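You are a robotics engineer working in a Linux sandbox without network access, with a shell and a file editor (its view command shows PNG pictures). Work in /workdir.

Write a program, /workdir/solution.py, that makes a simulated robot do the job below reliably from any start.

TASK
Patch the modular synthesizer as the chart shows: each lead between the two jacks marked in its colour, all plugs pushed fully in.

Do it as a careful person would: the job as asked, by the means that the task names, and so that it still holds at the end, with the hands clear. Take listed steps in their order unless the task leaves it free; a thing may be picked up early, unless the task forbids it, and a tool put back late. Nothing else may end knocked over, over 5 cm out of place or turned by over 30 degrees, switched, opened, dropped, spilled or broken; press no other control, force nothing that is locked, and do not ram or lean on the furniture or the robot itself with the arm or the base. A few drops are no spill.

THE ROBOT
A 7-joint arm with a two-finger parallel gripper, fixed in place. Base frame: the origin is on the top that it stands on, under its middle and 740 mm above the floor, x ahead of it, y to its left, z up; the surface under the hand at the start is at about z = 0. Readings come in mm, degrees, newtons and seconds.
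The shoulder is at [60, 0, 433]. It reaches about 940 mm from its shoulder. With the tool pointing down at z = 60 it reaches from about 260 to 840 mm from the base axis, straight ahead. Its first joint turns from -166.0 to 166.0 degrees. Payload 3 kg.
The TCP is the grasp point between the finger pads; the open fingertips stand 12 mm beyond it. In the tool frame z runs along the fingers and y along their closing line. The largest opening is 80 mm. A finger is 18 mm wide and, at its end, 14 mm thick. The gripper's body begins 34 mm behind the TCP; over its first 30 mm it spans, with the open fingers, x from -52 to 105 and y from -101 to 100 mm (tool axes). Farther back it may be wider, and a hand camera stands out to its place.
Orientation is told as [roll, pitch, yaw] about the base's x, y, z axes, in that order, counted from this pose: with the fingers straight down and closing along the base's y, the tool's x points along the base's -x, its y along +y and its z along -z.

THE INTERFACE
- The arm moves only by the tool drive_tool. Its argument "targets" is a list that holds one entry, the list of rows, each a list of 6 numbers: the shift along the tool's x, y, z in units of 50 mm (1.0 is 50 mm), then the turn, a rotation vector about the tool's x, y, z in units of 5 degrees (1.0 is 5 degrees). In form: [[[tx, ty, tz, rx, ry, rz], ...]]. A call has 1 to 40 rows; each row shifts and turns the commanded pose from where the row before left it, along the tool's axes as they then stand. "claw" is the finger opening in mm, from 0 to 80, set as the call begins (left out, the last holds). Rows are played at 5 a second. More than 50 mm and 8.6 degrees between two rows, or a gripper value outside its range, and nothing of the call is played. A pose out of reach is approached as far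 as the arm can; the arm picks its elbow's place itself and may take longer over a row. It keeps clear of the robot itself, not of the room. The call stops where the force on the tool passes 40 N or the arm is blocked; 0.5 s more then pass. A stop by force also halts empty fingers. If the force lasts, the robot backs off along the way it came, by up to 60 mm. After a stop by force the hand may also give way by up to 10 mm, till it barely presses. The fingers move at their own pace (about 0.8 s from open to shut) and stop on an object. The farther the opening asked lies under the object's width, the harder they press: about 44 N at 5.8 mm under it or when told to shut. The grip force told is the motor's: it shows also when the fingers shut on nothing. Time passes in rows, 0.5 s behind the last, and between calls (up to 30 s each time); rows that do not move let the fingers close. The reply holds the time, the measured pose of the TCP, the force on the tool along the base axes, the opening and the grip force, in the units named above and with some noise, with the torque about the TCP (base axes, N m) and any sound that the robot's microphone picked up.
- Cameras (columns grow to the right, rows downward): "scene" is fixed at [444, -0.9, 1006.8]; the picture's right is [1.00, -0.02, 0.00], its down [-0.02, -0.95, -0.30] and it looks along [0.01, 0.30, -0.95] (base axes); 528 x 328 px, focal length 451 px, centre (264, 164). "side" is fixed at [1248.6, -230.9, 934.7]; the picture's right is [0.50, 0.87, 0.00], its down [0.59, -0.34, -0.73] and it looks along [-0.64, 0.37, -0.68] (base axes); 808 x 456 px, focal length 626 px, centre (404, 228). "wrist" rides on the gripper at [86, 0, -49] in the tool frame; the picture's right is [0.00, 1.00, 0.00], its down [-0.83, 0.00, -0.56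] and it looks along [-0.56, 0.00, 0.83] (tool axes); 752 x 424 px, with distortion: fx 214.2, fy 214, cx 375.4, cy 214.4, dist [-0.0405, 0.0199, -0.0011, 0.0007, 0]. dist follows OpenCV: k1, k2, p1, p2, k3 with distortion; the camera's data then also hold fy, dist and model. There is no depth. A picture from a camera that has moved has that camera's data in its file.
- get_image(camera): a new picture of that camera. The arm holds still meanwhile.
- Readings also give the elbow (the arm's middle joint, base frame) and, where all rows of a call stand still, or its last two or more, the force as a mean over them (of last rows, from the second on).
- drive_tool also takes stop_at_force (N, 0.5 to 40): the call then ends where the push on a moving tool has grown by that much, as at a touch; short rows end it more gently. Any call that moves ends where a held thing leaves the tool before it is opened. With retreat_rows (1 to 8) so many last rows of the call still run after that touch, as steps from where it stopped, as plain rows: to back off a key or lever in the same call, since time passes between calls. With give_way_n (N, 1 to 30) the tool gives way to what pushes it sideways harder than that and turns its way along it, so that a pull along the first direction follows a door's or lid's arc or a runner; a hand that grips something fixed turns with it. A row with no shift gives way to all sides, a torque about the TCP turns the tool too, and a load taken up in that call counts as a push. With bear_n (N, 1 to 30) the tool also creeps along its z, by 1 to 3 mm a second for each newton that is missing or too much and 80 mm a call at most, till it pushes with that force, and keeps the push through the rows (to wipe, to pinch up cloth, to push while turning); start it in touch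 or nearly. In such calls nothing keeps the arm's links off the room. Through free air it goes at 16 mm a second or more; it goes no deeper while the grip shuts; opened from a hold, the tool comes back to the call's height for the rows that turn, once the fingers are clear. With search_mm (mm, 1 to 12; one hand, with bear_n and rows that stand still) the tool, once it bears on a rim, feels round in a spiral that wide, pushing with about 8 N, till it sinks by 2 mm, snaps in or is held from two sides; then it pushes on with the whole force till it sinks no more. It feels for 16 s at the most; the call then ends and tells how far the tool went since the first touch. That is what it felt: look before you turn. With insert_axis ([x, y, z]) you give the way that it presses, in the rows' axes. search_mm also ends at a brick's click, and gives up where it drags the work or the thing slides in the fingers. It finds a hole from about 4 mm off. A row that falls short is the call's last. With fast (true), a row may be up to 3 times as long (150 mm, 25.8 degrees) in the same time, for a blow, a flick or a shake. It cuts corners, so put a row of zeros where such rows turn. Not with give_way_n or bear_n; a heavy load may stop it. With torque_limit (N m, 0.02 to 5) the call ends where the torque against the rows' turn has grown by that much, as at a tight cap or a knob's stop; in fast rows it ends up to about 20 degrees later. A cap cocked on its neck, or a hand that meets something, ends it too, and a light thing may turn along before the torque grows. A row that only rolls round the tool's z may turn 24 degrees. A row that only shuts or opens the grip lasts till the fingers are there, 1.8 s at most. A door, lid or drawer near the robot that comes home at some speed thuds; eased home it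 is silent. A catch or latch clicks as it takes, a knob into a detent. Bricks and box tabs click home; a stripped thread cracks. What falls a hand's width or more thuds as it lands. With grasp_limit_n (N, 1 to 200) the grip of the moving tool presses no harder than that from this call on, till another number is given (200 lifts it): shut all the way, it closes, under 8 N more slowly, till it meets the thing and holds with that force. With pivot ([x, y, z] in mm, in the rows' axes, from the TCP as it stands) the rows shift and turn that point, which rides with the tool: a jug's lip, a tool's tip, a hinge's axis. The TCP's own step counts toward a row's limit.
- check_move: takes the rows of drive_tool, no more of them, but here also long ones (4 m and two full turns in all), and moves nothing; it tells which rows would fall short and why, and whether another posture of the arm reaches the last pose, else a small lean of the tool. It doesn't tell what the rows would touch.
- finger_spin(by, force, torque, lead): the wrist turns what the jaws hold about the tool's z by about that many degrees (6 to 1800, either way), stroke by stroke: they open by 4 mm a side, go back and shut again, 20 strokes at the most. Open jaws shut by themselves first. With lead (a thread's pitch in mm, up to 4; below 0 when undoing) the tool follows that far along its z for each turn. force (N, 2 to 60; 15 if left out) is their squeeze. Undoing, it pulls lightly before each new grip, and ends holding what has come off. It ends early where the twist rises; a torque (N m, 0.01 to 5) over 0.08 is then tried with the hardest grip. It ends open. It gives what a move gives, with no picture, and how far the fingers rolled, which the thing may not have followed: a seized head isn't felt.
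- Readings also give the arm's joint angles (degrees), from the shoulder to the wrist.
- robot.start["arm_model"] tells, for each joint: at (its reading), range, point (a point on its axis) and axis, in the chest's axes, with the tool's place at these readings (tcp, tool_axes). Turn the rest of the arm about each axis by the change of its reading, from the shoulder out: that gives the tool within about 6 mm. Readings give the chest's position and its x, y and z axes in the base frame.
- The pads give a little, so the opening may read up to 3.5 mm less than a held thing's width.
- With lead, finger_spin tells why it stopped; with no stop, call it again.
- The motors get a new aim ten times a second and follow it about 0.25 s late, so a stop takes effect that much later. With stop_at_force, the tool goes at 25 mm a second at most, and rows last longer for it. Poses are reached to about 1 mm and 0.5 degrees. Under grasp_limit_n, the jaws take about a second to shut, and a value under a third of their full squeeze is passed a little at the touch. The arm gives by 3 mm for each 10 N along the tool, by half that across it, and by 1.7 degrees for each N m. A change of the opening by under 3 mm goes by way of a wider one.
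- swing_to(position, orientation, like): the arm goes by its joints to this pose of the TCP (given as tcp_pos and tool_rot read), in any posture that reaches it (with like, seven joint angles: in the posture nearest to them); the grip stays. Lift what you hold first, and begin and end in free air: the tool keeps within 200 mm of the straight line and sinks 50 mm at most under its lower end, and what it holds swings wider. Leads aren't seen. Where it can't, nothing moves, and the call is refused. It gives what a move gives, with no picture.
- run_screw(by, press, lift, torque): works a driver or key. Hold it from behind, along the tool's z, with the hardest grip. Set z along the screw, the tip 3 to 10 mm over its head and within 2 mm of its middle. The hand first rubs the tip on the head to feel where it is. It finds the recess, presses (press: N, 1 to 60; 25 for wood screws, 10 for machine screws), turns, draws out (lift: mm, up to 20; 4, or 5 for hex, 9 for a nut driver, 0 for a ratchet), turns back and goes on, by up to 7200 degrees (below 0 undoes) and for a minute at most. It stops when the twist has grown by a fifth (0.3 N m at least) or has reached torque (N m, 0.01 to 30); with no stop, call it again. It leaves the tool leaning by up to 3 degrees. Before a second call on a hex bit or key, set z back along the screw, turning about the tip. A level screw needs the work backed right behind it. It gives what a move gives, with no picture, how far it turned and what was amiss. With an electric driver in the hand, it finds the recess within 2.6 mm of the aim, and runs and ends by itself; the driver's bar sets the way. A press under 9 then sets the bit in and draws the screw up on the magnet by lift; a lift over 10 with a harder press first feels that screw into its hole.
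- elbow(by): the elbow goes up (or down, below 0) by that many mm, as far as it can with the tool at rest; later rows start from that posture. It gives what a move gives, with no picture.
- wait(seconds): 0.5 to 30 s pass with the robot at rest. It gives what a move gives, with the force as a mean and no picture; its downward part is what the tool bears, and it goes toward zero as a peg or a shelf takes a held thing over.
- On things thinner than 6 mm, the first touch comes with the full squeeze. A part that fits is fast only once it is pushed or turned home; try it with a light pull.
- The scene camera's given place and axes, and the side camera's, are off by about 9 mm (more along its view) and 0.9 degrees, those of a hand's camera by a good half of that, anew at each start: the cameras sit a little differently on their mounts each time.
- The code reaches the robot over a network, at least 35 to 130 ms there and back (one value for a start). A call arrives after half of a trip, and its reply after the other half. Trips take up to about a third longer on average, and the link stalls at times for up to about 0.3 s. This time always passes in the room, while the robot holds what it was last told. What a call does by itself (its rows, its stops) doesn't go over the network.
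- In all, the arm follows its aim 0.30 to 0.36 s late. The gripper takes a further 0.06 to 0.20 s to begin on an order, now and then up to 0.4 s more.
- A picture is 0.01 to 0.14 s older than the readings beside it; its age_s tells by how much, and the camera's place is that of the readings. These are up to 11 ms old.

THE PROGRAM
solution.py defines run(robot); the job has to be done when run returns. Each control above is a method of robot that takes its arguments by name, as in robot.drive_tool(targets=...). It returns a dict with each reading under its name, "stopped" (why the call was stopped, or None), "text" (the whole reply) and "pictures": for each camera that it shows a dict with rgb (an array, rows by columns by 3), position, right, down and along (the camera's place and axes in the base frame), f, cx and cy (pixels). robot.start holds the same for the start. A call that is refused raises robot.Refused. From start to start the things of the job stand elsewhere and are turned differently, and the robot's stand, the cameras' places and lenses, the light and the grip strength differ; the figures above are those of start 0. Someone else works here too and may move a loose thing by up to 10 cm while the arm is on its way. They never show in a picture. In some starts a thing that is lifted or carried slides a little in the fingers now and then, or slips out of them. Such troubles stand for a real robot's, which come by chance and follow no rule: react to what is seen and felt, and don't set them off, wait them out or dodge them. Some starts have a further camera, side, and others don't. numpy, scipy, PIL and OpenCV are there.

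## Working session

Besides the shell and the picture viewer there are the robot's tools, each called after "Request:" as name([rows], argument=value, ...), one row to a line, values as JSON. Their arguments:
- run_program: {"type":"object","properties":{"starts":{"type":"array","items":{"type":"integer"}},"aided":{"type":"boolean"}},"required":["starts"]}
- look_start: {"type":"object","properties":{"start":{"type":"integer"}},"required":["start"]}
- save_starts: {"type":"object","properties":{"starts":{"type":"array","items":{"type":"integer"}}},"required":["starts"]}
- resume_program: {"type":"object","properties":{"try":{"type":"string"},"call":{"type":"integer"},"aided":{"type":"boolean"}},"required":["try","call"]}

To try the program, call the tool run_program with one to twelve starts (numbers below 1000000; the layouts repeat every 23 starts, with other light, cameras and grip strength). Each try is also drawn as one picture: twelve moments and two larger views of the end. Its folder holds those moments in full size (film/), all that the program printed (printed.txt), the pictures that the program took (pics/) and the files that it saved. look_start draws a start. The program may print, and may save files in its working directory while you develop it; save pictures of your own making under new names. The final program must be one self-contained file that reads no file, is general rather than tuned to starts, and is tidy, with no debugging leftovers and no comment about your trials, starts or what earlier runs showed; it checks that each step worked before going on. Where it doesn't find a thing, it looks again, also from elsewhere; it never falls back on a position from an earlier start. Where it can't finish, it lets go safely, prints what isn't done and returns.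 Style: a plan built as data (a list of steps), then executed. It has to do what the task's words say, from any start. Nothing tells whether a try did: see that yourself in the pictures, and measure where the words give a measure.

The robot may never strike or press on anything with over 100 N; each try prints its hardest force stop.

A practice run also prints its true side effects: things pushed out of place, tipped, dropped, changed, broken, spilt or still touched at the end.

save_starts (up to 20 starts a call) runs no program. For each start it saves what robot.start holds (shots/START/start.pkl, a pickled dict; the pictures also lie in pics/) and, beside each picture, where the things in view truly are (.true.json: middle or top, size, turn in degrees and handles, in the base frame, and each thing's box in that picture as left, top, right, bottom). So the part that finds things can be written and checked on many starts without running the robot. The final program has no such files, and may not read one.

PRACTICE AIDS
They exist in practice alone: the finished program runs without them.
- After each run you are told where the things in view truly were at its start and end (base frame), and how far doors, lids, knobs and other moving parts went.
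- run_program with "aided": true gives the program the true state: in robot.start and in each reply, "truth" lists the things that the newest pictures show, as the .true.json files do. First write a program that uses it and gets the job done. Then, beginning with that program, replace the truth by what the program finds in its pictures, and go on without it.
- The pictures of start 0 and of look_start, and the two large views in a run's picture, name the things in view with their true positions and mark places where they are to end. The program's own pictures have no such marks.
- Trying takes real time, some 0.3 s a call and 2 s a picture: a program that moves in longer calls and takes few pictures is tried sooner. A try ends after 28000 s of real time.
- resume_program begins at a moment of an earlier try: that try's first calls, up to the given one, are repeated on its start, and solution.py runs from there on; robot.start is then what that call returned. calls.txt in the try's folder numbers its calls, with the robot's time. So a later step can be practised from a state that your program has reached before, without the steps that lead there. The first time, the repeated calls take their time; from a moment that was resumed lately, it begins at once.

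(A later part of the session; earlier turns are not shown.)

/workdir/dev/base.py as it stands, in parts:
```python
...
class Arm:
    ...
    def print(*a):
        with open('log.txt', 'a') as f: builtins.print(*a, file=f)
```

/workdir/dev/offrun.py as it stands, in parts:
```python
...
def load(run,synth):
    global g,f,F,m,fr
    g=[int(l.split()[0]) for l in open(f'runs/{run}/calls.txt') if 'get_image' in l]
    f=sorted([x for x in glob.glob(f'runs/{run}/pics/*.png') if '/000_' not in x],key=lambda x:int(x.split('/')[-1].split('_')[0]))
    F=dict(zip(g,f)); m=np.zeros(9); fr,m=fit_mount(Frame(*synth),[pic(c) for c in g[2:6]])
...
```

Request:
run_program(starts=[312,313,314,315,316,317,318,319,320,321,322,323])

```text
start 312: the program ran to its end; ended at 919 s after 556 calls; force stops 0; side effects: none; picture: runs/052_start312/film.png
truly, at the start (base frame, mm): yellow patch lead middle [376.0, -51.0, 2.0]; yellow plug middle [264.0, -84.0, 5.0], turned 116.0 degrees; yellow plug middle [281.0, -120.0, 5.0], turned 116.0 degrees; blue patch lead middle [672.0, -330.0, 2.0]; blue plug middle [567.0, -384.0, 5.0], turned 153.0 degrees; blue plug middle [603.0, -402.0, 5.0], turned 153.0 degrees; red patch lead middle [338.0, 37.0, 2.0]; red plug middle [221.0, 30.0, 5.0], turned 103.0 degrees; red plug middle [230.0, -9.0, 5.0], turned 103.0 degrees; green patch lead middle [760.0, -189.0, 2.0]; green plug middle [669.0, -263.0, 5.0], turned 139.0 degrees; green plug middle [699.0, -289.0, 5.0], turned 139.0 degrees; modular synthesizer middle [535.0, -106.0, 34.0], turned -64.0 degrees; patch chart middle [676.0, 110.0, 133.0], turned -43.0 degrees
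truly, at the end (base frame, mm): yellow patch lead middle [452.0, -73.0, 71.0]; yellow plug middle [466.0, -90.0, 63.0], turned 44.0 degrees; yellow plug middle [431.0, -29.0, 63.0], turned -126.0 degrees; blue patch lead middle [489.0, -112.0, 90.0]; blue plug middle [501.0, -150.0, 64.0], turned 73.0 degrees; blue plug middle [449.0, -59.0, 63.0], turned 131.0 degrees; red patch lead middle [564.0, -176.0, 91.0]; red plug middle [484.0, -120.0, 63.0], turned 117.0 degrees; red plug middle [535.0, -211.0, 63.0], turned 165.0 degrees; green patch lead middle [522.0, -216.0, 68.0]; green plug middle [553.0, -241.0, 63.0], turned -27.0 degrees; green plug middle [518.0, -181.0, 63.0], turned 111.0 degrees; modular synthesizer middle [532.0, -112.0, 34.0], turned -60.0 degrees
All leads are patched.

start 313: the program ran to its end; ended at 765 s after 471 calls; force stops 0; side effects: none; picture: runs/052_start313/film.png
truly, at the start (base frame, mm): yellow patch lead middle [186.0, 184.0, 2.0]; yellow plug middle [220.0, 72.0, 5.0], turned -153.0 degrees; yellow plug middle [256.0, 90.0, 5.0], turned -153.0 degrees; blue patch lead middle [699.0, 432.0, 2.0]; blue plug middle [668.0, 319.0, 5.0], turned 174.0 degrees; blue plug middle [707.0, 315.0, 5.0], turned 174.0 degrees; red patch lead middle [121.0, 439.0, 2.0]; red plug middle [38.0, 356.0, 5.0], turned 145.0 degrees; red plug middle [71.0, 333.0, 5.0], turned 145.0 degrees; green patch lead middle [615.0, 272.0, 2.0]; green plug middle [547.0, 181.0, 5.0], turned 146.0 degrees; green plug middle [580.0, 158.0, 5.0], turned 146.0 degrees
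truly, at the end (base frame, mm): yellow patch lead middle [325.0, 318.0, 89.0]; yellow plug middle [263.0, 278.0, 63.0], turned 9.0 degrees; yellow plug middle [333.0, 271.0, 63.0], turned 133.0 degrees; blue patch lead middle [364.0, 319.0, 91.0]; blue plug middle [403.0, 264.0, 63.0], turned -50.0 degrees; blue plug middle [298.0, 275.0, 63.0], turned -165.0 degrees; red patch lead middle [428.0, 301.0, 105.0]; red plug middle [472.0, 257.0, 63.0], turned 64.0 degrees; red plug middle [368.0, 268.0, 63.0], turned 174.0 degrees; green patch lead middle [476.0, 309.0, 95.0]; green plug middle [507.0, 254.0, 64.0], turned -47.0 degrees; green plug middle [438.0, 261.0, 63.0], turned -179.0 degrees
All leads are patched.

start 314: the program ran to its end; ended at 947 s after 589 calls; force stops 0; side effects: none; picture: runs/052_start314/film.png
truly, at the start (base frame, mm): yellow patch lead middle [288.0, 220.0, 2.0]; yellow plug middle [317.0, 107.0, 5.0], turned -156.0 degrees; yellow plug middle [353.0, 123.0, 5.0], turned -156.0 degrees; blue patch lead middle [737.0, 265.0, 2.0]; blue plug middle [743.0, 145.0, 5.0], turned -156.0 degrees; blue plug middle [779.0, 162.0, 5.0], turned -156.0 degrees; red patch lead middle [205.0, 274.0, 2.0]; red plug middle [185.0, 158.0, 5.0], turned -180.0 degrees; red plug middle [225.0, 159.0, 5.0], turned -180.0 degrees; green patch lead middle [669.0, 438.0, 2.0]; green plug middle [661.0, 320.0, 5.0], turned -173.0 degrees; green plug middle [700.0, 326.0, 5.0], turned -173.0 degrees; modular synthesizer middle [441.0, 310.0, 34.0], turned -2.0 degrees; orange block middle [910.0, 212.0, 30.0], turned 5.0 degrees
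truly, at the end (base frame, mm): yellow patch lead middle [344.0, 314.0, 95.0]; yellow plug middle [318.0, 263.0, 63.0], turned -117.0 degrees; yellow plug middle [388.0, 262.0, 63.0], turned -23.0 degrees; blue patch lead middle [396.0, 312.0, 92.0]; blue plug middle [353.0, 262.0, 63.0], turned -180.0 degrees; blue plug middle [458.0, 261.0, 63.0], turned 49.0 degrees; red patch lead middle [468.0, 258.0, 76.0]; red plug middle [528.0, 260.0, 63.0], turned -23.0 degrees; red plug middle [423.0, 261.0, 63.0], turned -67.0 degrees; green patch lead middle [543.0, 328.0, 103.0]; green plug middle [493.0, 260.0, 63.0], turned -178.0 degrees; green plug middle [563.0, 260.0, 63.0], turned -120.0 degrees; modular synthesizer middle [441.0, 307.0, 34.0], turned -1.0 degrees
Setback with the yellow lead: the arm fell short of a pose.
Setback with the red lead: the fingers missed the lead.
All leads are patched.

start 315: the program ran to its end; ended at 1124 s after 678 calls; force stops 0; side effects: none; picture: runs/052_start315/film.png
truly, at the start (base frame, mm): yellow patch lead middle [206.0, -120.0, 2.0]; yellow plug middle [100.0, -170.0, 5.0], turned 125.0 degrees; yellow plug middle [123.0, -203.0, 5.0], turned 125.0 degrees; blue patch lead middle [270.0, -550.0, 2.0]; blue plug middle [155.0, -575.0, 5.0], turned 112.0 degrees; blue plug middle [170.0, -612.0, 5.0], turned 112.0 degrees; red patch lead middle [342.0, 89.0, 2.0]; red plug middle [225.0, 77.0, 5.0], turned 106.0 degrees; red plug middle [236.0, 38.0, 5.0], turned 106.0 degrees; green patch lead middle [170.0, -488.0, 2.0]; green plug middle [68.0, -430.0, 5.0], turned 70.0 degrees; green plug middle [55.0, -468.0, 5.0], turned 70.0 degrees; modular synthesizer middle [274.0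, -302.0, 34.0], turned -92.0 degrees; patch chart middle [531.0, -222.0, 133.0], turned -86.0 degrees
truly, at the end (base frame, mm): yellow patch lead middle [223.0, -183.0, 82.0]; yellow plug middle [239.0, -243.0, 63.0], turned 115.0 degrees; yellow plug middle [245.0, -173.0, 63.0], turned -33.0 degrees; blue patch lead middle [251.0, -294.0, 89.0]; blue plug middle [233.0, -313.0, 63.0], turned -69.0 degrees; blue plug middle [242.0, -208.0, 63.0], turned 116.0 degrees; red patch lead middle [213.0, -357.0, 74.0]; red plug middle [236.0, -278.0, 63.0], turned 90.0 degrees; red plug middle [228.0, -383.0, 63.0], turned 137.0 degrees; green patch lead middle [299.0, -394.0, 110.0]; green plug middle [231.0, -348.0, 63.0], turned 89.0 degrees; green plug middle [225.0, -418.0, 63.0], turned 148.0 degrees
All leads are patched.

start 316: the program ran to its end; ended at 2411 s after 1385 calls; force stops 1, the hardest at 40 N; side effects: none; picture: runs/052_start316/film.png
truly, at the start (base frame, mm): yellow patch lead middle [249.0, 179.0, 12.0]; yellow plug middle [154.0, 112.0, 5.0], turned 156.0 degrees; yellow plug middle [189.0, 95.0, 5.0], turned 156.0 degrees; blue patch lead middle [545.0, 223.0, 2.0]; blue plug middle [507.0, 112.0, 5.0], turned 171.0 degrees; blue plug middle [546.0, 106.0, 5.0], turned 171.0 degrees; red patch lead middle [72.0, 393.0, 2.0]; red plug middle [-14.0, 314.0, 5.0], turned 143.0 degrees; red plug middle [17.0, 289.0, 5.0], turned 143.0 degrees; green patch lead middle [407.0, 233.0, 2.0]; green plug middle [381.0, 119.0, 5.0], turned 178.0 degrees; green plug middle [422.0, 117.0, 5.0], turned 177.0 degrees; patch chart middle [411.0, 550.0, 133.0], turned 8.0 degrees; modular synthesizer middle [297.0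, 299.0, 34.0], turned 15.0 degrees; brown block middle [760.0, 392.0, 60.0], turned 4.0 degrees; teal block middle [760.0, 302.0, 45.0], turned -1.0 degrees
truly, at the end (base frame, mm): yellow patch lead middle [247.0, 171.0, 44.0]; yellow plug middle [170.0, 223.0, 63.0], turned -29.0 degrees; yellow plug middle [258.0, 80.0, 5.0], turned 48.0 degrees; blue patch lead middle [241.0, 290.0, 82.0]; blue plug middle [310.0, 233.0, 63.0], turned -39.0 degrees; blue plug middle [205.0, 225.0, 63.0], turned -142.0 degrees; red patch lead middle [316.0, 226.0, 81.0]; red plug middle [275.0, 231.0, 63.0], turned -167.0 degrees; red plug middle [380.0, 238.0, 63.0], turned -43.0 degrees; green patch lead middle [389.0, 281.0, 91.0]; green plug middle [415.0, 241.0, 63.0], turned 103.0 degrees; green plug middle [345.0, 236.0, 63.0], turned 74.0 degrees
Setback with the yellow lead: the arm fell short of a pose.
Setback with the yellow lead: the synthesizer is not where it was.
Setback with the yellow lead: the plug cannot be picked up as it lies.
Setback with the yellow lead: the plug has shifted in the fingers.
Setback with the yellow lead: the fingers missed the lead.
Could not plug the yellow lead into jack 3: the fingers missed the lead.
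Setback with the yellow lead: the fingers missed the lead.
Could not plug the yellow lead into jack 3: the fingers missed the lead.
Setback with the yellow lead: the arm fell short of a pose.
Could not plug the yellow lead into jack 3: the arm fell short of a pose.
Not done: the yellow lead is not in jack 3.

start 317: the program ran to its end; ended at 1322 s after 751 calls; force stops 0; side effects: none; picture: runs/052_start317/film.png
truly, at the start (base frame, mm): yellow patch lead middle [171.0, -187.0, 2.0]; yellow plug middle [67.0, -135.0, 5.0], turned 73.0 degrees; yellow plug middle [55.0, -173.0, 5.0], turned 73.0 degrees; blue patch lead middle [154.0, -597.0, 2.0]; blue plug middle [39.0, -566.0, 5.0], turned 91.0 degrees; blue plug middle [40.0, -606.0, 5.0], turned 91.0 degrees; red patch lead middle [357.0, -1.0, 2.0]; red plug middle [240.0, 7.0, 5.0], turned 96.0 degrees; red plug middle [244.0, -32.0, 5.0], turned 96.0 degrees; green patch lead middle [247.0, -515.0, 2.0]; green plug middle [131.0, -527.0, 5.0], turned 106.0 degrees; green plug middle [142.0, -566.0, 5.0], turned 106.0 degrees; patch chart middle [510.0, -326.0, 133.0], turned -91.0 degrees; modular synthesizer middle [221.0, -304.0, 34.0], turned -89.0 degrees
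truly, at the end (base frame, mm): yellow patch lead middle [166.0, -202.0, 58.0]; yellow plug middle [186.0, -273.0, 63.0], turned -169.0 degrees; yellow plug middle [184.0, -203.0, 63.0], turned -22.0 degrees; blue patch lead middle [246.0, -313.0, 89.0]; blue plug middle [185.0, -238.0, 63.0], turned 101.0 degrees; blue plug middle [187.0, -343.0, 63.0], turned 121.0 degrees; red patch lead middle [158.0, -332.0, 85.0]; red plug middle [186.0, -308.0, 63.0], turned 96.0 degrees; red plug middle [188.0, -413.0, 63.0], turned -152.0 degrees; green patch lead middle [210.0, -431.0, 85.0]; green plug middle [189.0, -448.0, 63.0], turned -41.0 degrees; green plug middle [188.0, -378.0, 63.0], turned 82.0 degrees
Setback with the yellow lead: the cord did not come out from under the case (stopped in row 16: the held thing left the tool; the commanded pose is now the measured one).
Setback with the yellow lead: the cord did not come out from under the case (stopped in row 16: the held thing left the tool; the commanded pose is now the measured one).
All leads are patched.

start 318: the program ran to its end; ended at 1360 s after 748 calls; force stops 0; side effects: none; picture: runs/052_start318/film.png
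truly, at the start (base frame, mm): yellow patch lead middle [312.0, 225.0, 2.0]; yellow plug middle [254.0, 123.0, 5.0], turned 160.0 degrees; yellow plug middle [291.0, 110.0, 5.0], turned 160.0 degrees; blue patch lead middle [656.0, 227.0, 2.0]; blue plug middle [684.0, 113.0, 5.0], turned -156.0 degrees; blue plug middle [721.0, 129.0, 5.0], turned -156.0 degrees; red patch lead middle [222.0, 199.0, 2.0]; red plug middle [156.0, 102.0, 5.0], turned 155.0 degrees; red plug middle [192.0, 85.0, 5.0], turned 155.0 degrees; green patch lead middle [602.0, 190.0, 4.0]; green plug middle [593.0, 73.0, 5.0], turned -144.0 degrees; green plug middle [626.0, 97.0, 5.0], turned -144.0 degrees; modular synthesizer middle [436.0, 260.0, 34.0], turned -3.0 degrees
truly, at the end (base frame, mm): yellow patch lead middle [399.0, 218.0, 78.0]; yellow plug middle [412.0, 212.0, 63.0], turned 137.0 degrees; yellow plug middle [344.0, 194.0, 63.0], turned 132.0 degrees; blue patch lead middle [435.0, 203.0, 63.0]; blue plug middle [480.0, 230.0, 63.0], turned 97.0 degrees; blue plug middle [378.0, 203.0, 63.0], turned -160.0 degrees; red patch lead middle [525.0, 219.0, 63.0]; red plug middle [547.0, 248.0, 63.0], turned 132.0 degrees; red plug middle [446.0, 221.0, 63.0], turned -155.0 degrees; green patch lead middle [559.0, 271.0, 91.0]; green plug middle [581.0, 257.0, 63.0], turned 96.0 degrees; green plug middle [513.0, 239.0, 63.0], turned -86.0 degrees; modular synthesizer middle [451.0, 270.0, 34.0], turned 15.0 degrees
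Setback with the yellow lead: the plug cannot be picked up as it lies.
Setback with the red lead: the plug cannot be picked up as it lies.
All leads are patched.

start 319: the program ran to its end; ended at 940 s after 558 calls; force stops 1, the hardest at 40 N; side effects: none; picture: runs/052_start319/film.png
truly, at the start (base frame, mm): yellow patch lead middle [250.0, 167.0, 2.0]; yellow plug middle [180.0, 83.0, 5.0], turned 134.0 degrees; yellow plug middle [208.0, 55.0, 5.0], turned 134.0 degrees; blue patch lead middle [753.0, -124.0, 2.0]; blue plug middle [638.0, -148.0, 5.0], turned 111.0 degrees; blue plug middle [652.0, -185.0, 5.0], turned 111.0 degrees; red patch lead middle [211.0, 352.0, 2.0]; red plug middle [156.0, 248.0, 5.0], turned 162.0 degrees; red plug middle [193.0, 236.0, 5.0], turned 162.0 degrees; green patch lead middle [495.0, -102.0, 2.0]; green plug middle [380.0, -123.0, 5.0], turned 111.0 degrees; green plug middle [394.0, -161.0, 5.0], turned 111.0 degrees; teal block middle [716.0, -289.0, 45.0], turned -46.0 degrees; brown block middle [779.0, -225.0, 60.0], turned -41.0 degrees; orange block middle [652.0, -352.0, 30.0], turned -40.0 degrees; modular synthesizer middle [410.0, 64.0, 34.0], turned -58.0 degrees
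truly, at the end (base frame, mm): yellow patch lead middle [390.0, 102.0, 78.0]; yellow plug middle [367.0, 73.0, 63.0], turned -56.0 degrees; yellow plug middle [321.0, 124.0, 63.0], turned 168.0 degrees; blue patch lead middle [437.0, 100.0, 94.0]; blue plug middle [344.0, 99.0, 63.0], turned 155.0 degrees; blue plug middle [415.0, 21.0, 63.0], turned 136.0 degrees; red patch lead middle [481.0, 52.0, 95.0]; red plug middle [462.0, -31.0, 63.0], turned -60.0 degrees; red plug middle [391.0, 47.0, 63.0], turned 150.0 degrees; green patch lead middle [511.0, 1.0, 109.0]; green plug middle [438.0, -5.0, 63.0], turned 62.0 degrees; green plug middle [485.0, -57.0, 63.0], turned 96.0 degrees; orange block middle [652.0, -352.0, 30.0], turned -40.0 degrees; teal block middle [716.0, -289.0, 45.0], turned -46.0 degrees
All leads are patched.

start 320: the program ran to its end; ended at 1773 s after 1079 calls; force stops 0; side effects: none; picture: runs/052_start320/film.png
truly, at the start (base frame, mm): yellow patch lead middle [379.0, 258.0, 2.0]; yellow plug middle [316.0, 160.0, 5.0], turned 157.0 degrees; yellow plug middle [353.0, 144.0, 5.0], turned 157.0 degrees; blue patch lead middle [726.0, 247.0, 2.0]; blue plug middle [678.0, 138.0, 5.0], turned 176.0 degrees; blue plug middle [718.0, 135.0, 5.0], turned 176.0 degrees; red patch lead middle [79.0, 392.0, 2.0]; red plug middle [135.0, 289.0, 5.0], turned -142.0 degrees; red plug middle [167.0, 314.0, 5.0], turned -142.0 degrees; green patch lead middle [631.0, 352.0, 2.0]; green plug middle [654.0, 237.0, 5.0], turned -159.0 degrees; green plug middle [691.0, 251.0, 5.0], turned -159.0 degrees; patch chart middle [419.0, 579.0, 133.0], turned -3.0 degrees; modular synthesizer middle [445.0, 280.0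, 34.0], turned 0.0 degrees
truly, at the end (base frame, mm): yellow patch lead middle [311.0, 245.0, 78.0]; yellow plug middle [383.0, 250.0, 63.0], turned -12.0 degrees; yellow plug middle [314.0, 256.0, 63.0], turned 122.0 degrees; blue patch lead middle [407.0, 260.0, 83.0]; blue plug middle [348.0, 253.0, 63.0], turned -176.0 degrees; blue plug middle [453.0, 244.0, 63.0], turned -47.0 degrees; red patch lead middle [495.0, 242.0, 87.0]; red plug middle [523.0, 239.0, 63.0], turned 8.0 degrees; red plug middle [418.0, 248.0, 63.0], turned 146.0 degrees; green patch lead middle [541.0, 299.0, 86.0]; green plug middle [488.0, 242.0, 63.0], turned 160.0 degrees; green plug middle [558.0, 236.0, 63.0], turned 162.0 degrees; modular synthesizer middle [439.0, 292.0, 34.0], turned -5.0 degrees
Setback with the red lead: the tip did not find the hole.
Setback with the red lead: the tip did not find the hole.
Setback with the red lead: the tip did not find the hole.
Setback with the blue lead: the fingers missed the lead.
All leads are patched.

start 321: the program ran to its end; ended at 925 s after 520 calls; force stops 0; side effects: none; picture: runs/052_start321/film.png
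truly, at the start (base frame, mm): yellow patch lead middle [285.0, -36.0, 2.0]; yellow plug middle [253.0, -141.0, 5.0], turned 158.0 degrees; yellow plug middle [290.0, -156.0, 5.0], turned 158.0 degrees; blue patch lead middle [769.0, -196.0, 3.0]; blue plug middle [674.0, -265.0, 5.0], turned 135.0 degrees; blue plug middle [703.0, -293.0, 5.0], turned 132.0 degrees; red patch lead middle [303.0, 232.0, 2.0]; red plug middle [237.0, 135.0, 5.0], turned 155.0 degrees; red plug middle [273.0, 119.0, 5.0], turned 155.0 degrees; green patch lead middle [696.0, -240.0, 2.0]; green plug middle [590.0, -289.0, 5.0], turned 126.0 degrees; green plug middle [612.0, -323.0, 5.0], turned 125.0 degrees; patch chart middle [692.0, 107.0, 133.0], turned -33.0 degrees
truly, at the end (base frame, mm): yellow patch lead middle [324.0, -32.0, 67.0]; yellow plug middle [349.0, -33.0, 63.0], turned 140.0 degrees; yellow plug middle [395.0, -85.0, 63.0], turned -148.0 degrees; blue patch lead middle [464.0, -63.0, 89.0]; blue plug middle [442.0, -138.0, 63.0], turned -27.0 degrees; blue plug middle [372.0, -59.0, 63.0], turned 122.0 degrees; red patch lead middle [398.0, -152.0, 84.0]; red plug middle [418.0, -111.0, 63.0], turned 133.0 degrees; red plug middle [488.0, -190.0, 63.0], turned -89.0 degrees; green patch lead middle [514.0, -141.0, 97.0]; green plug middle [511.0, -217.0, 63.0], turned -67.0 degrees; green plug middle [465.0, -164.0, 63.0], turned 135.0 degrees
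All leads are patched.

start 322: the program ran to its end; ended at 848 s after 536 calls; force stops 0; side effects: none; picture: runs/052_start322/film.png
truly, at the start (base frame, mm): yellow patch lead middle [326.0, 193.0, 2.0]; yellow plug middle [298.0, 80.0, 5.0], turned 176.0 degrees; yellow plug middle [338.0, 77.0, 5.0], turned 176.0 degrees; blue patch lead middle [770.0, 220.0, 2.0]; blue plug middle [723.0, 112.0, 5.0], turned 167.0 degrees; blue plug middle [762.0, 103.0, 5.0], turned 167.0 degrees; red patch lead middle [149.0, 405.0, 2.0]; red plug middle [99.0, 298.0, 5.0], turned 165.0 degrees; red plug middle [138.0, 288.0, 5.0], turned 165.0 degrees; green patch lead middle [595.0, 198.0, 2.0]; green plug middle [580.0, 82.0, 5.0], turned -178.0 degrees; green plug middle [620.0, 83.0, 5.0], turned -178.0 degrees; modular synthesizer middle [441.0, 351.0, 34.0], turned -2.0 degrees; patch chart middle [375.0, 599.0, 133.0], turned -1.0 degrees
truly, at the end (base frame, mm): yellow patch lead middle [363.0, 377.0, 84.0]; yellow plug middle [318.0, 310.0, 63.0], turned -163.0 degrees; yellow plug middle [388.0, 308.0, 63.0], turned -158.0 degrees; blue patch lead middle [367.0, 330.0, 89.0]; blue plug middle [353.0, 309.0, 63.0], turned -175.0 degrees; blue plug middle [458.0, 307.0, 63.0], turned 29.0 degrees; red patch lead middle [513.0, 310.0, 84.0]; red plug middle [423.0, 307.0, 64.0], turned 167.0 degrees; red plug middle [528.0, 305.0, 63.0], turned -137.0 degrees; green patch lead middle [525.0, 356.0, 94.0]; green plug middle [493.0, 306.0, 63.0], turned -45.0 degrees; green plug middle [563.0, 304.0, 63.0], turned 126.0 degrees; modular synthesizer middle [442.0, 353.0, 34.0], turned -1.0 degrees
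Setback with the red lead: the hand was stopped on its way (stopped in row 4: the force on the tool changed by as much as was asked; the commanded pose now lies on the row's line, as far along as the tool got).
All leads are patched.

start 323: the program ran to its end; ended at 950 s after 555 calls; force stops 0; side effects: none; picture: runs/052_start323/film.png
truly, at the start (base frame, mm): yellow patch lead middle [108.0, 390.0, 4.0]; yellow plug middle [102.0, 273.0, 5.0], turned -175.0 degrees; yellow plug middle [141.0, 279.0, 5.0], turned -170.0 degrees; blue patch lead middle [706.0, 272.0, 2.0]; blue plug middle [665.0, 163.0, 5.0], turned 169.0 degrees; blue plug middle [704.0, 155.0, 5.0], turned 169.0 degrees; red patch lead middle [65.0, 394.0, 2.0]; red plug middle [-1.0, 310.0, 5.0], turned 160.0 degrees; red plug middle [17.0, 278.0, 5.0], turned 151.0 degrees; green patch lead middle [442.0, 226.0, 2.0]; green plug middle [431.0, 109.0, 5.0], turned -176.0 degrees; green plug middle [471.0, 112.0, 5.0], turned -176.0 degrees; modular synthesizer middle [360.0, 302.0, 34.0], turned 6.0 degrees; patch chart middle [426.0, 553.0, 133.0], turned 3.0 degrees
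truly, at the end (base frame, mm): yellow patch lead middle [284.0, 313.0, 81.0]; yellow plug middle [311.0, 249.0, 63.0], turned -133.0 degrees; blue patch lead middle [301.0, 226.0, 74.0]; blue plug middle [276.0, 246.0, 63.0], turned -171.0 degrees; blue plug middle [380.0, 255.0, 63.0], turned 19.0 degrees; red patch lead middle [368.0, 300.0, 102.0]; red plug middle [346.0, 252.0, 63.0], turned -174.0 degrees; red plug middle [450.0, 262.0, 65.0], turned 16.0 degrees; green patch lead middle [448.0, 255.0, 82.0]; green plug middle [485.0, 265.0, 63.0], turned 66.0 degrees; green plug middle [415.0, 259.0, 63.0], turned -23.0 degrees
Setback with the blue lead: the fingers missed the lead.
Setback with the blue lead: there is no clear way to a pose.
All leads are patched.
```

```bash
cd /workdir; cat dev/mont.py; ls runs/052_start323/pics | sort -n | grep png | tail -12; ls runs/052_start316/pics | grep -c png; ls runs/052_start323/film
```

```text
import sys, cv2, numpy as np
# usage: mont.py out cols scale files[:x0,y0,x1,y1]...
out, cols, sc = sys.argv[1], int(sys.argv[2]), float(sys.argv[3])
ims=[]
for f in sys.argv[4:]:
    crop=None
    if ':' in f: f,c=f.split(':'); crop=[int(v) for v in c.split(',')]
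    im=cv2.imread(f)
    if crop: im=im[crop[1]:crop[3],crop[0]:crop[2]]
    im=cv2.resize(im,None,fx=sc,fy=sc,interpolation=cv2.INTER_CUBIC if sc>1 else cv2.INTER_AREA)
    cv2.putText(im,f.split('/')[-1][:-4],(3,14),0,0.5,(0,255,255),1)
    ims.append(im)
h=max(i.shape[0] for i in ims); w=max(i.shape[1] for i in ims)
ims=[np.pad(i,((0,h-i.shape[0]),(0,w-i.shape[1]),(0,0))) for i in ims]
while len(ims)%cols: ims.append(ims[0]*0)
cv2.imwrite(out,np.vstack([np.hstack(ims[i:i+cols]) for i in range(0,len(ims),cols)]))
553_wrist.png
566_wrist.png
578_wrist.png
581_wrist.png
584_wrist.png
587_wrist.png
590_wrist.png
593_wrist.png
596_wrist.png
599_wrist.png
602_wrist.png
605_wrist.png
196
00_0s.png
01_42s.png
02_69s.png
03_110s.png
04_168s.png
05_241s.png
06_309s.png
07_427s.png
08_593s.png
09_772s.png
10_856s.png
11_950s.png
```

View /workdir/runs/052_start316/film.png

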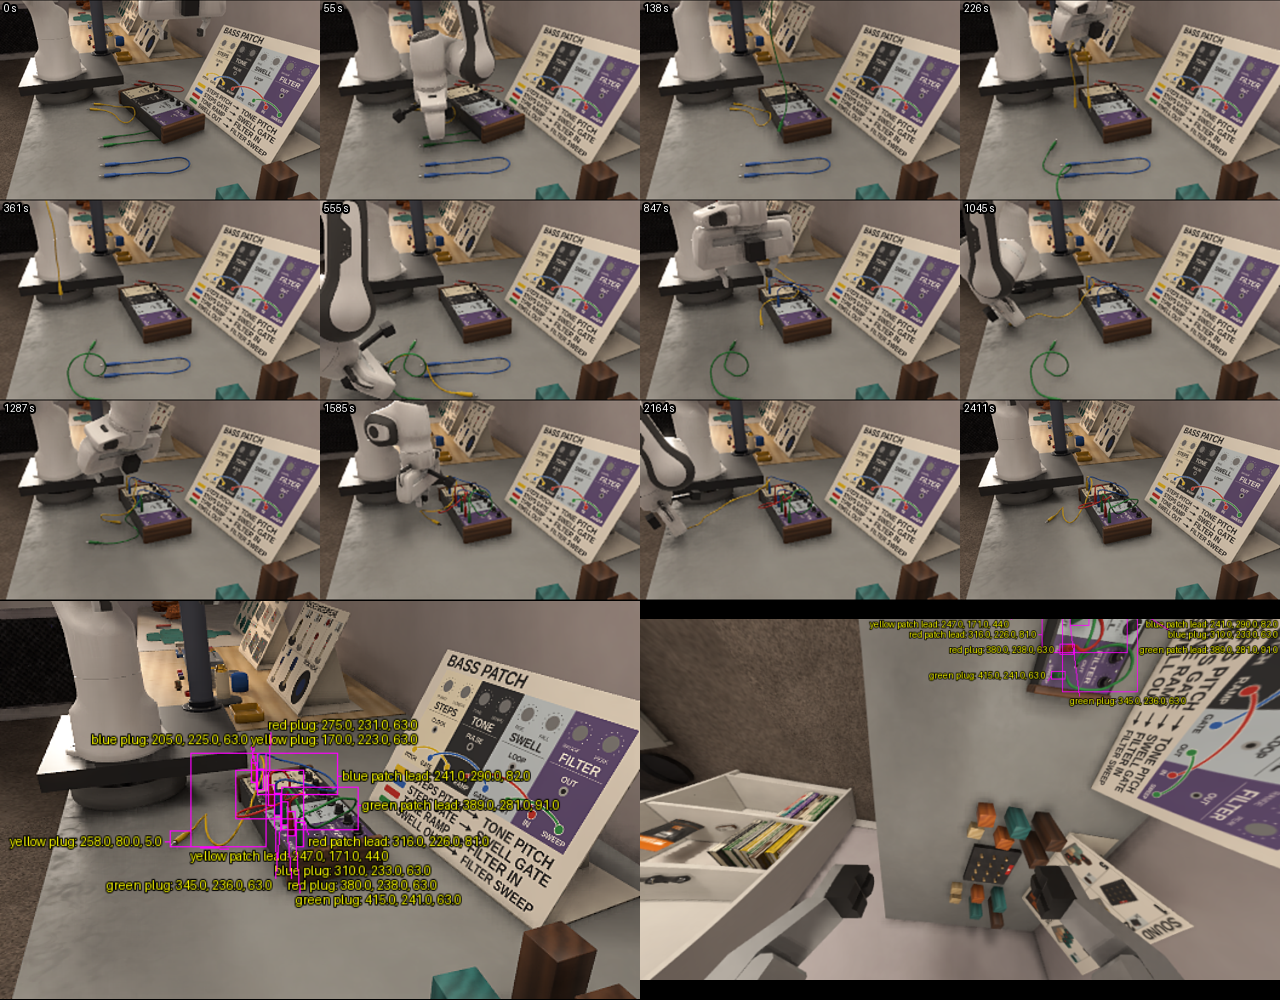

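```bash
cd /workdir && python3 - <<'EOF'
import json,glob,numpy as np
run='052_start316'
g=[l.split() for l in open(f'runs/{run}/calls.txt') if 'get_image' in l]
f=sorted([x for x in glob.glob(f'runs/{run}/pics/*.png') if '/000_' not in x],key=lambda x:int(x.split('/')[-1].split('_')[0]))
print(len(g),len(f))
out=[]
for c,x in zip(g,f):
    j=json.load(open(x[:-4]+'.json'))
    p=j.get('position') or j.get('camera',{}).get('position')
    out.append(f"{x.split('/')[-1].split('_')[0]}:c{c[0]}/{float(c[1]):.0f}s({p[0]:.0f},{p[1]:.0f},{p[2]:.0f})")
print(' '.join(out[50:]))
EOF
python3 dev/mont.py v/a.png 2 1.6 $(for n in 596 599 602 605; do echo runs/052_start323/pics/${n}_wrist.png:170,90,580,300; done)
```

```text
193 193
453:c403/695s(294,52,190) 456:c406/697s(366,86,190) 469:c419/716s(316,130,124) 486:c435/748s(314,128,70) 500:c448/777s(314,127,67) 518:c466/792s(316,127,129) 533:c480/821s(258,-44,301) 536:c483/823s(249,67,299) 539:c486/828s(54,165,586) 542:c489/831s(56,321,370) 545:c492/835s(518,354,370) 548:c495/837s(597,148,329) 551:c498/840s(300,68,330) 557:c503/850s(485,266,331) 560:c506/852s(414,385,330) 563:c509/854s(275,387,329) 566:c512/856s(203,268,330) 569:c515/858s(273,141,333) 572:c518/860s(414,145,329) 591:c536/901s(305,-42,300) 594:c539/903s(300,69,303) 612:c556/945s(287,17,300) 615:c559/948s(252,123,301) 632:c576/986s(315,-55,300) 635:c579/988s(313,54,301) 653:c596/1028s(253,-51,299) 656:c599/1031s(253,63,300) 674:c616/1074s(342,2,300) 677:c619/1077s(320,106,299) 681:c623/1082s(327,-30,187) 684:c626/1084s(364,-11,186) 689:c631/1091s(329,149,350) 692:c634/1094s(343,1,299) 695:c637/1096s(324,108,302) 713:c654/1135s(285,33,302) 716:c657/1137s(244,132,300) 720:c661/1142s(312,23,186) 723:c664/1144s(325,35,184) 737:c677/1165s(277,125,127) 750:c690/1193s(328,150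,350) 753:c693/1195s(285,32,302) 756:c696/1198s(244,135,300) 768:c707/1222s(329,153,350) 771:c710/1225s(554,-30,302) 774:c713/1228s(545,84,300) 778:c717/1234s(662,63,185) 781:c720/1236s(597,111,184) 797:c736/1262s(352,132,127) 807:c746/1285s(410,31,300) 811:c749/1287s(378,138,300) 815:c753/1291s(352,82,186) 818:c756/1292s(422,45,182) 831:c769/1312s(423,136,126) 842:c780/1336s(103,365,302) 845:c783/1338s(-6,362,300) 856:c793/1351s(-58,325,188) 859:c796/1353s(8,276,186) 885:c821/1401s(288,127,126) 899:c834/1429s(487,44,302) 902:c837/1431s(462,149,299) 919:c854/1470s(361,-59,299) 922:c857/1472s(361,50,301) 926:c861/1478s(295,-66,184) 929:c864/1479s(378,-67,186) 942:c877/1499s(387,133,126) 955:c889/1523s(342,288,329) 958:c892/1526s(272,408,332) 961:c895/1528s(129,407,331) 964:c898/1530s(61,287,329) 967:c901/1532s(132,166,329) 970:c904/1534s(272,164,332) 973:c907/1539s(420,82,175) 976:c910/1541s(358,88,176) 979:c913/1543s(330,124,175) 982:c916/1545s(305,152,175) 985:c919/1551s(53,166,586) 988:c922/1554s(57,321,370) 991:c925/1558s(515,354,371) 994:c928/1561s(596,147,329) 997:c931/1564s(305,69,332) 1000:c934/1568s(286,34,300) 1003:c937/1570s(243,132,302) 1017:c950/1605s(326,151,351) 1020:c953/1607s(282,31,299) 1023:c956/1609s(246,135,302) 1043:c976/1654s(430,49,300) 1046:c979/1657s(399,158,300) 1064:c996/1698s(406,24,301) 1067:c999/1700s(381,131,300) 1084:c1016/1741s(383,42,300) 1087:c1019/1743s(351,148,302) 1105:c1036/1786s(443,78,300) 1108:c1039/1788s(406,185,301) 1125:c1056/1827s(233,-91,300) 1128:c1059/1829s(254,17,300) 1146:c1076/1861s(272,-13,299) 1149:c1079/1864s(245,94,302) 1167:c1097/1900s(392,2,301) 1170:c1100/1902s(373,109,298) 1187:c1117/1944s(344,286,331) 1190:c1120/1947s(271,407,330) 1193:c1123/1949s(131,408,333) 1197:c1126/1951s(61,290,330) 1200:c1129/1953s(132,163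,331) 1203:c1132/1956s(271,164,329) 1206:c1135/1960s(421,80,175) 1209:c1138/1962s(358,85,174) 1212:c1141/1964s(330,126,175) 1215:c1144/1966s(302,153,175) 1218:c1147/1971s(57,162,586) 1221:c1150/1974s(55,325,368) 1224:c1153/1978s(513,354,374) 1227:c1156/1981s(599,148,328) 1230:c1159/1984s(305,65,332) 1233:c1162/1989s(322,48,300) 1236:c1165/1991s(284,150,301) 1256:c1185/2036s(429,52,300) 1259:c1188/2039s(398,156,300) 1277:c1205/2082s(347,-40,300) 1280:c1208/2084s(340,70,300) 1300:c1228/2133s(322,59,301) 1303:c1231/2136s(273,159,301) 1321:c1248/2170s(264,-83,300) 1324:c1251/2172s(276,27,300) 1341:c1268/2212s(456,105,300) 1344:c1271/2214s(412,208,302) 1361:c1288/2254s(376,53,299) 1364:c1291/2256s(337,158,301) 1382:c1308/2296s(337,12,301) 1385:c1311/2298s(307,123,299) 1404:c1330/2339s(327,149,349) 1407:c1333/2342s(335,12,300) 1410:c1336/2344s(309,122,302) 1427:c1353/2384s(341,286,332) 1430:c1356/2386s(271,408,331) 1433:c1359/2389s(132,407,328) 1436:c1362/2391s(62,286,330) 1439:c1365/2393s(129,167,333) 1442:c1368/2395s(271,166,329) 1446:c1371/2400s(422,81,175) 1449:c1374/2402s(358,85,176) 1452:c1377/2404s(330,125,175) 1455:c1380/2406s(302,154,174)
```

View /workdir/v/a.png

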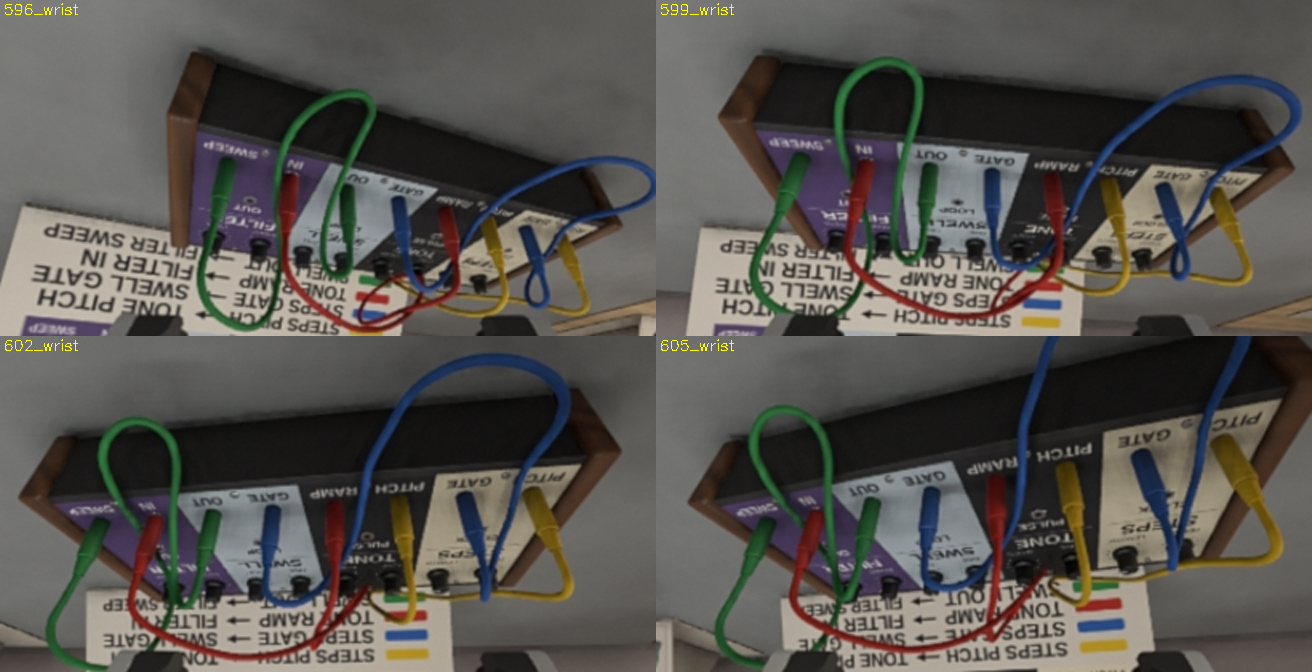

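```bash
cd /workdir && python3 dev/mont.py v/a.png 4 0.75 $(for n in 612 632 653 1043 1064 1084 1105 1125 1146 1167 1256 1277 1300 1321 1341 1361; do echo runs/052_start316/pics/${n}_wrist.png:160,30,600,370; done); grep -n "def push_home" -A14 src/k_jack.py; grep -h "push" runs/040_*/log.txt | head -12; python3 - <<'EOF'
import json,glob
f=glob.glob('/workdir/shots/1/pics/*.true.json')[0]
d=json.load(open(f)); print(json.dumps(d)[:700])
EOF
```

```text
105:    def push_home(self):
106-        hand, snaps = self.hand, self.hand.snaps
107-        for _ in range(2):
108-            hand.go(hand.pose.shifted((self.depth() - TIP_LENGTH - 5.5) * UP), 1, stop_at_force=17)
109-            note('  push depth %.1f' % self.depth(), 'snap' * (hand.snaps - snaps), hand.force, hand.joints)  #D
110-            if self.depth() > TIP_LENGTH - 1.2:
111-                break
112-        if hand.snaps > snaps:
113-            self.bench.snapped.add(self.jack)
114-
115-    def pull_out(self):
116-        """Draws the plug out till its tip is just over the panel, and looks how it is held."""
117-        self.hand.go(self.hand.pose.shifted((self.depth() + 8) * UP), 2, stop_at_force=25)
118-        self.held = self.eyes.plug_in_hand(self.eyes.snap(), self.colour, self.held)
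119-
  push depth 16.2 snap [0.6 0.2 0.7] [-19.6, 31.6, 20.1, 156.5, 99.9, 38.1, -191.4]
  push depth 15.0 snap [ 0.  -0.4  1.5] [-39.5, 36.3, 29.6, 156.1, 108.1, 35.2, -197.1]
  push depth 14.5 snap [-1.   0.5  0.8] [-92.3, 75.8, 34.2, 145.5, -135.4, 1.8, 1.7]
  push depth 14.8 snap [-3.  -0.4  1.6] [-102.9, 80.6, 36.6, 147.0, -130.1, 9.2, -4.5]
  push depth 14.5 snap [1.1 0.4 2.7] [-83.7, 64.8, 37.0, 154.7, -29.6, -23.4, -78.3]
  push depth 14.0 snap [ 1.6 -1.   2.1] [-84.9, 68.3, 38.3, 161.2, -17.6, -24.1, -97.7]
  push depth 15.0 snap [0.  0.9 1.5] [-74.4, 62.7, 29.3, 156.8, -38.5, -32.4, -68.6]
  push depth 15.2 snap [-0.3  1.3  2.6] [-78.2, 61.9, 30.7, 147.9, -49.4, -25.5, -54.6]
  push depth 15.0 snap [-1.9 -2.1  0.9] [-36.4, 64.8, 34.6, 159.6, -29.2, -27.5, -82.0]
  push depth 14.7 snap [-3.7 -2.   1.6] [-44.0, 67.4, 43.7, 153.5, -14.5, -19.3, -92.2]
  push depth 13.8 snap [-0.1 -0.4  2.3] [-54.7, 81.0, 46.9, 131.5, -66.9, 5.0, -51.0]
  push depth 13.1 snap [ 2.  -0.8  0.8] [-53.6, 84.6, 53.2, 121.9, -59.0, 15.0, -57.0]
{"time_s": 0.0, "things": [{"name": "yellow patch lead", "centre": [108.0, 390.0, 4.0], "corners": [[100.0, 296.0, 5.0], [138.0, 301.0, 5.0], [117.0, 465.0, 3.0], [80.0, 457.0, 6.0]], "top_z": 7.0}, {"name": "yellow plug", "centre": [102.0, 273.0, 5.0], "size": [10.0, 10.0, 50.0], "yaw": -175.0, "tilt": 90, "foot_top_z": [-1.0, 10.0]}, {"name": "yellow plug", "centre": [141.0, 279.0, 5.0], "size": [10.0, 10.0, 50.0], "yaw": -170.0, "tilt": 90, "foot_top_z": [-1.0, 10.0]}, {"name": "blue patch lead", "centre": [706.0, 272.0, 2.0], "corners": [[709.0, 177.0, 5.0], [736.0, 344.0, 2.0], [701.0, 350.0, 2.0], [669.0, 185.0, 5.0]], "top_z": 5.0, "box": [462, 244, 548, 272]}, {"name": "blue plug", "
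```

View /workdir/v/a.png

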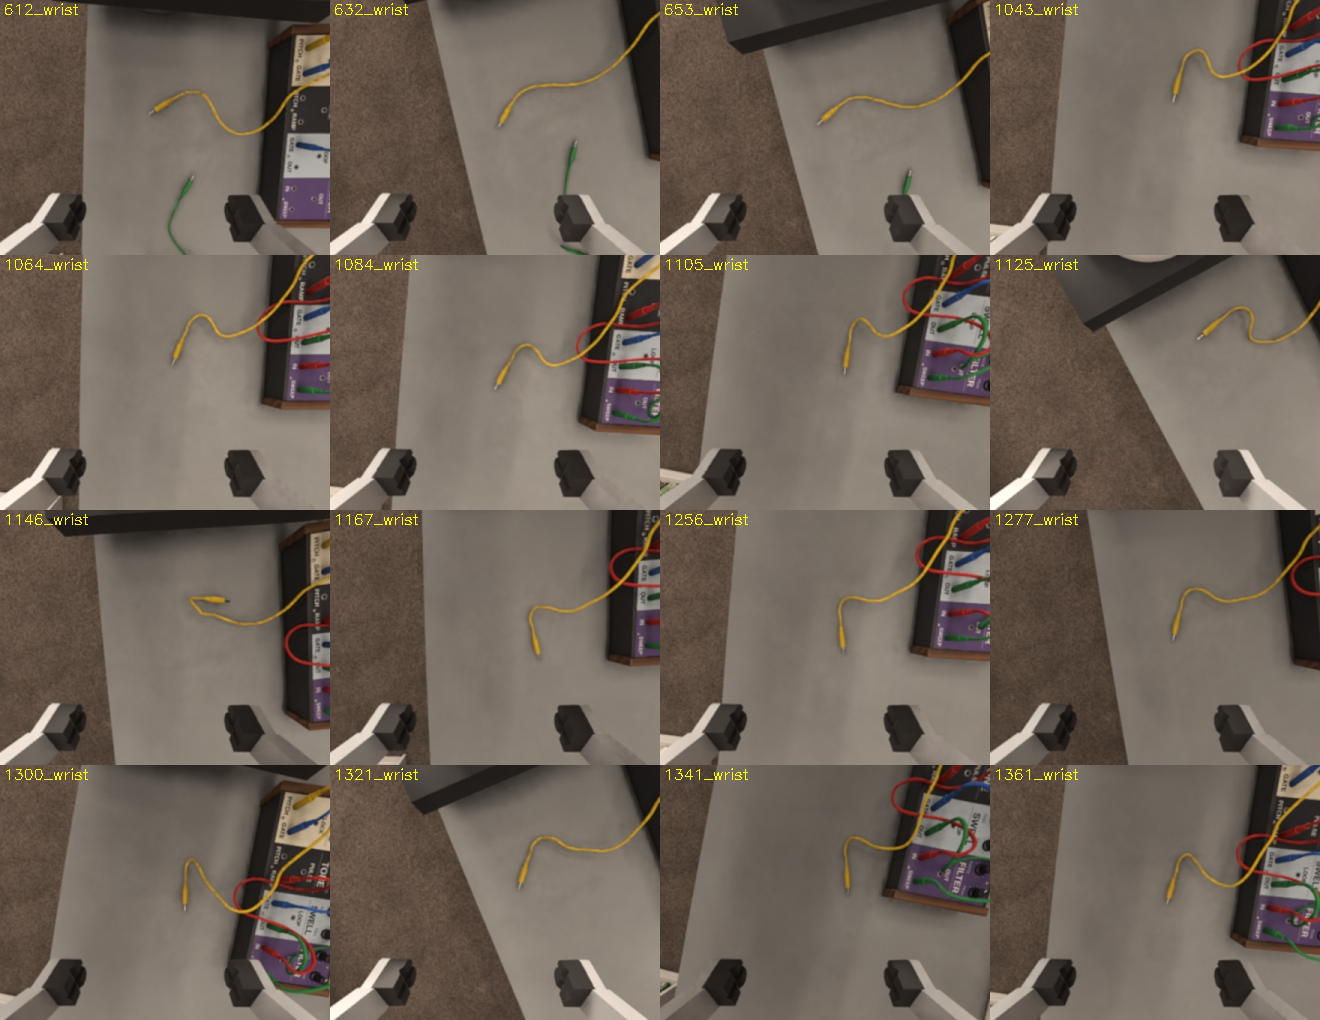

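```bash
cd /workdir && cat dev/offrun.py; cat dev/build.sh; grep -n "def stretch_out" -A28 src/j_leads.py | grep -n "#D"; grep -n "def track_from" -A14 src/g_room.py | grep "#D"
```

```text
import sys,json,glob,numpy as np,cv2,pickle
sys.path.insert(0,'/workdir')
import solution as S
from solution import *
S.note=lambda *a:None
def load(run,synth):
    global g,f,F,m,fr
    g=[int(l.split()[0]) for l in open(f'runs/{run}/calls.txt') if 'get_image' in l]
    f=sorted([x for x in glob.glob(f'runs/{run}/pics/*.png') if '/000_' not in x],key=lambda x:int(x.split('/')[-1].split('_')[0]))
    F=dict(zip(g,f)); m=np.zeros(9); fr,m=fit_mount(Frame(*synth),[pic(c) for c in g[2:6]])
def pic(c,op=80):
    x=F[c]; d=json.load(open(x[:-4]+'.json')); d['rgb']=cv2.imread(x)[...,::-1]; return S.Picture(d,op,m)
#!/bin/bash
cd /workdir
if [ "$1" = final ]; then cat src/[a-z]_*.py | grep -v '#D$' > solution.py; else cat src/[a-z]_*.py src/dbg.py > solution.py; fi
python3 -m py_compile solution.py && wc -l solution.py
18:137-                note('  taut', length(hand.pose.at - last.at), hand.force)  #D
186-        k = costs.argmin(); note('  spot', self.synth.from_base(tracks[k, -1])[:2].round(), turns[k], bends[k], spans[k], 'cost %.0f' % costs.min())  #D
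```

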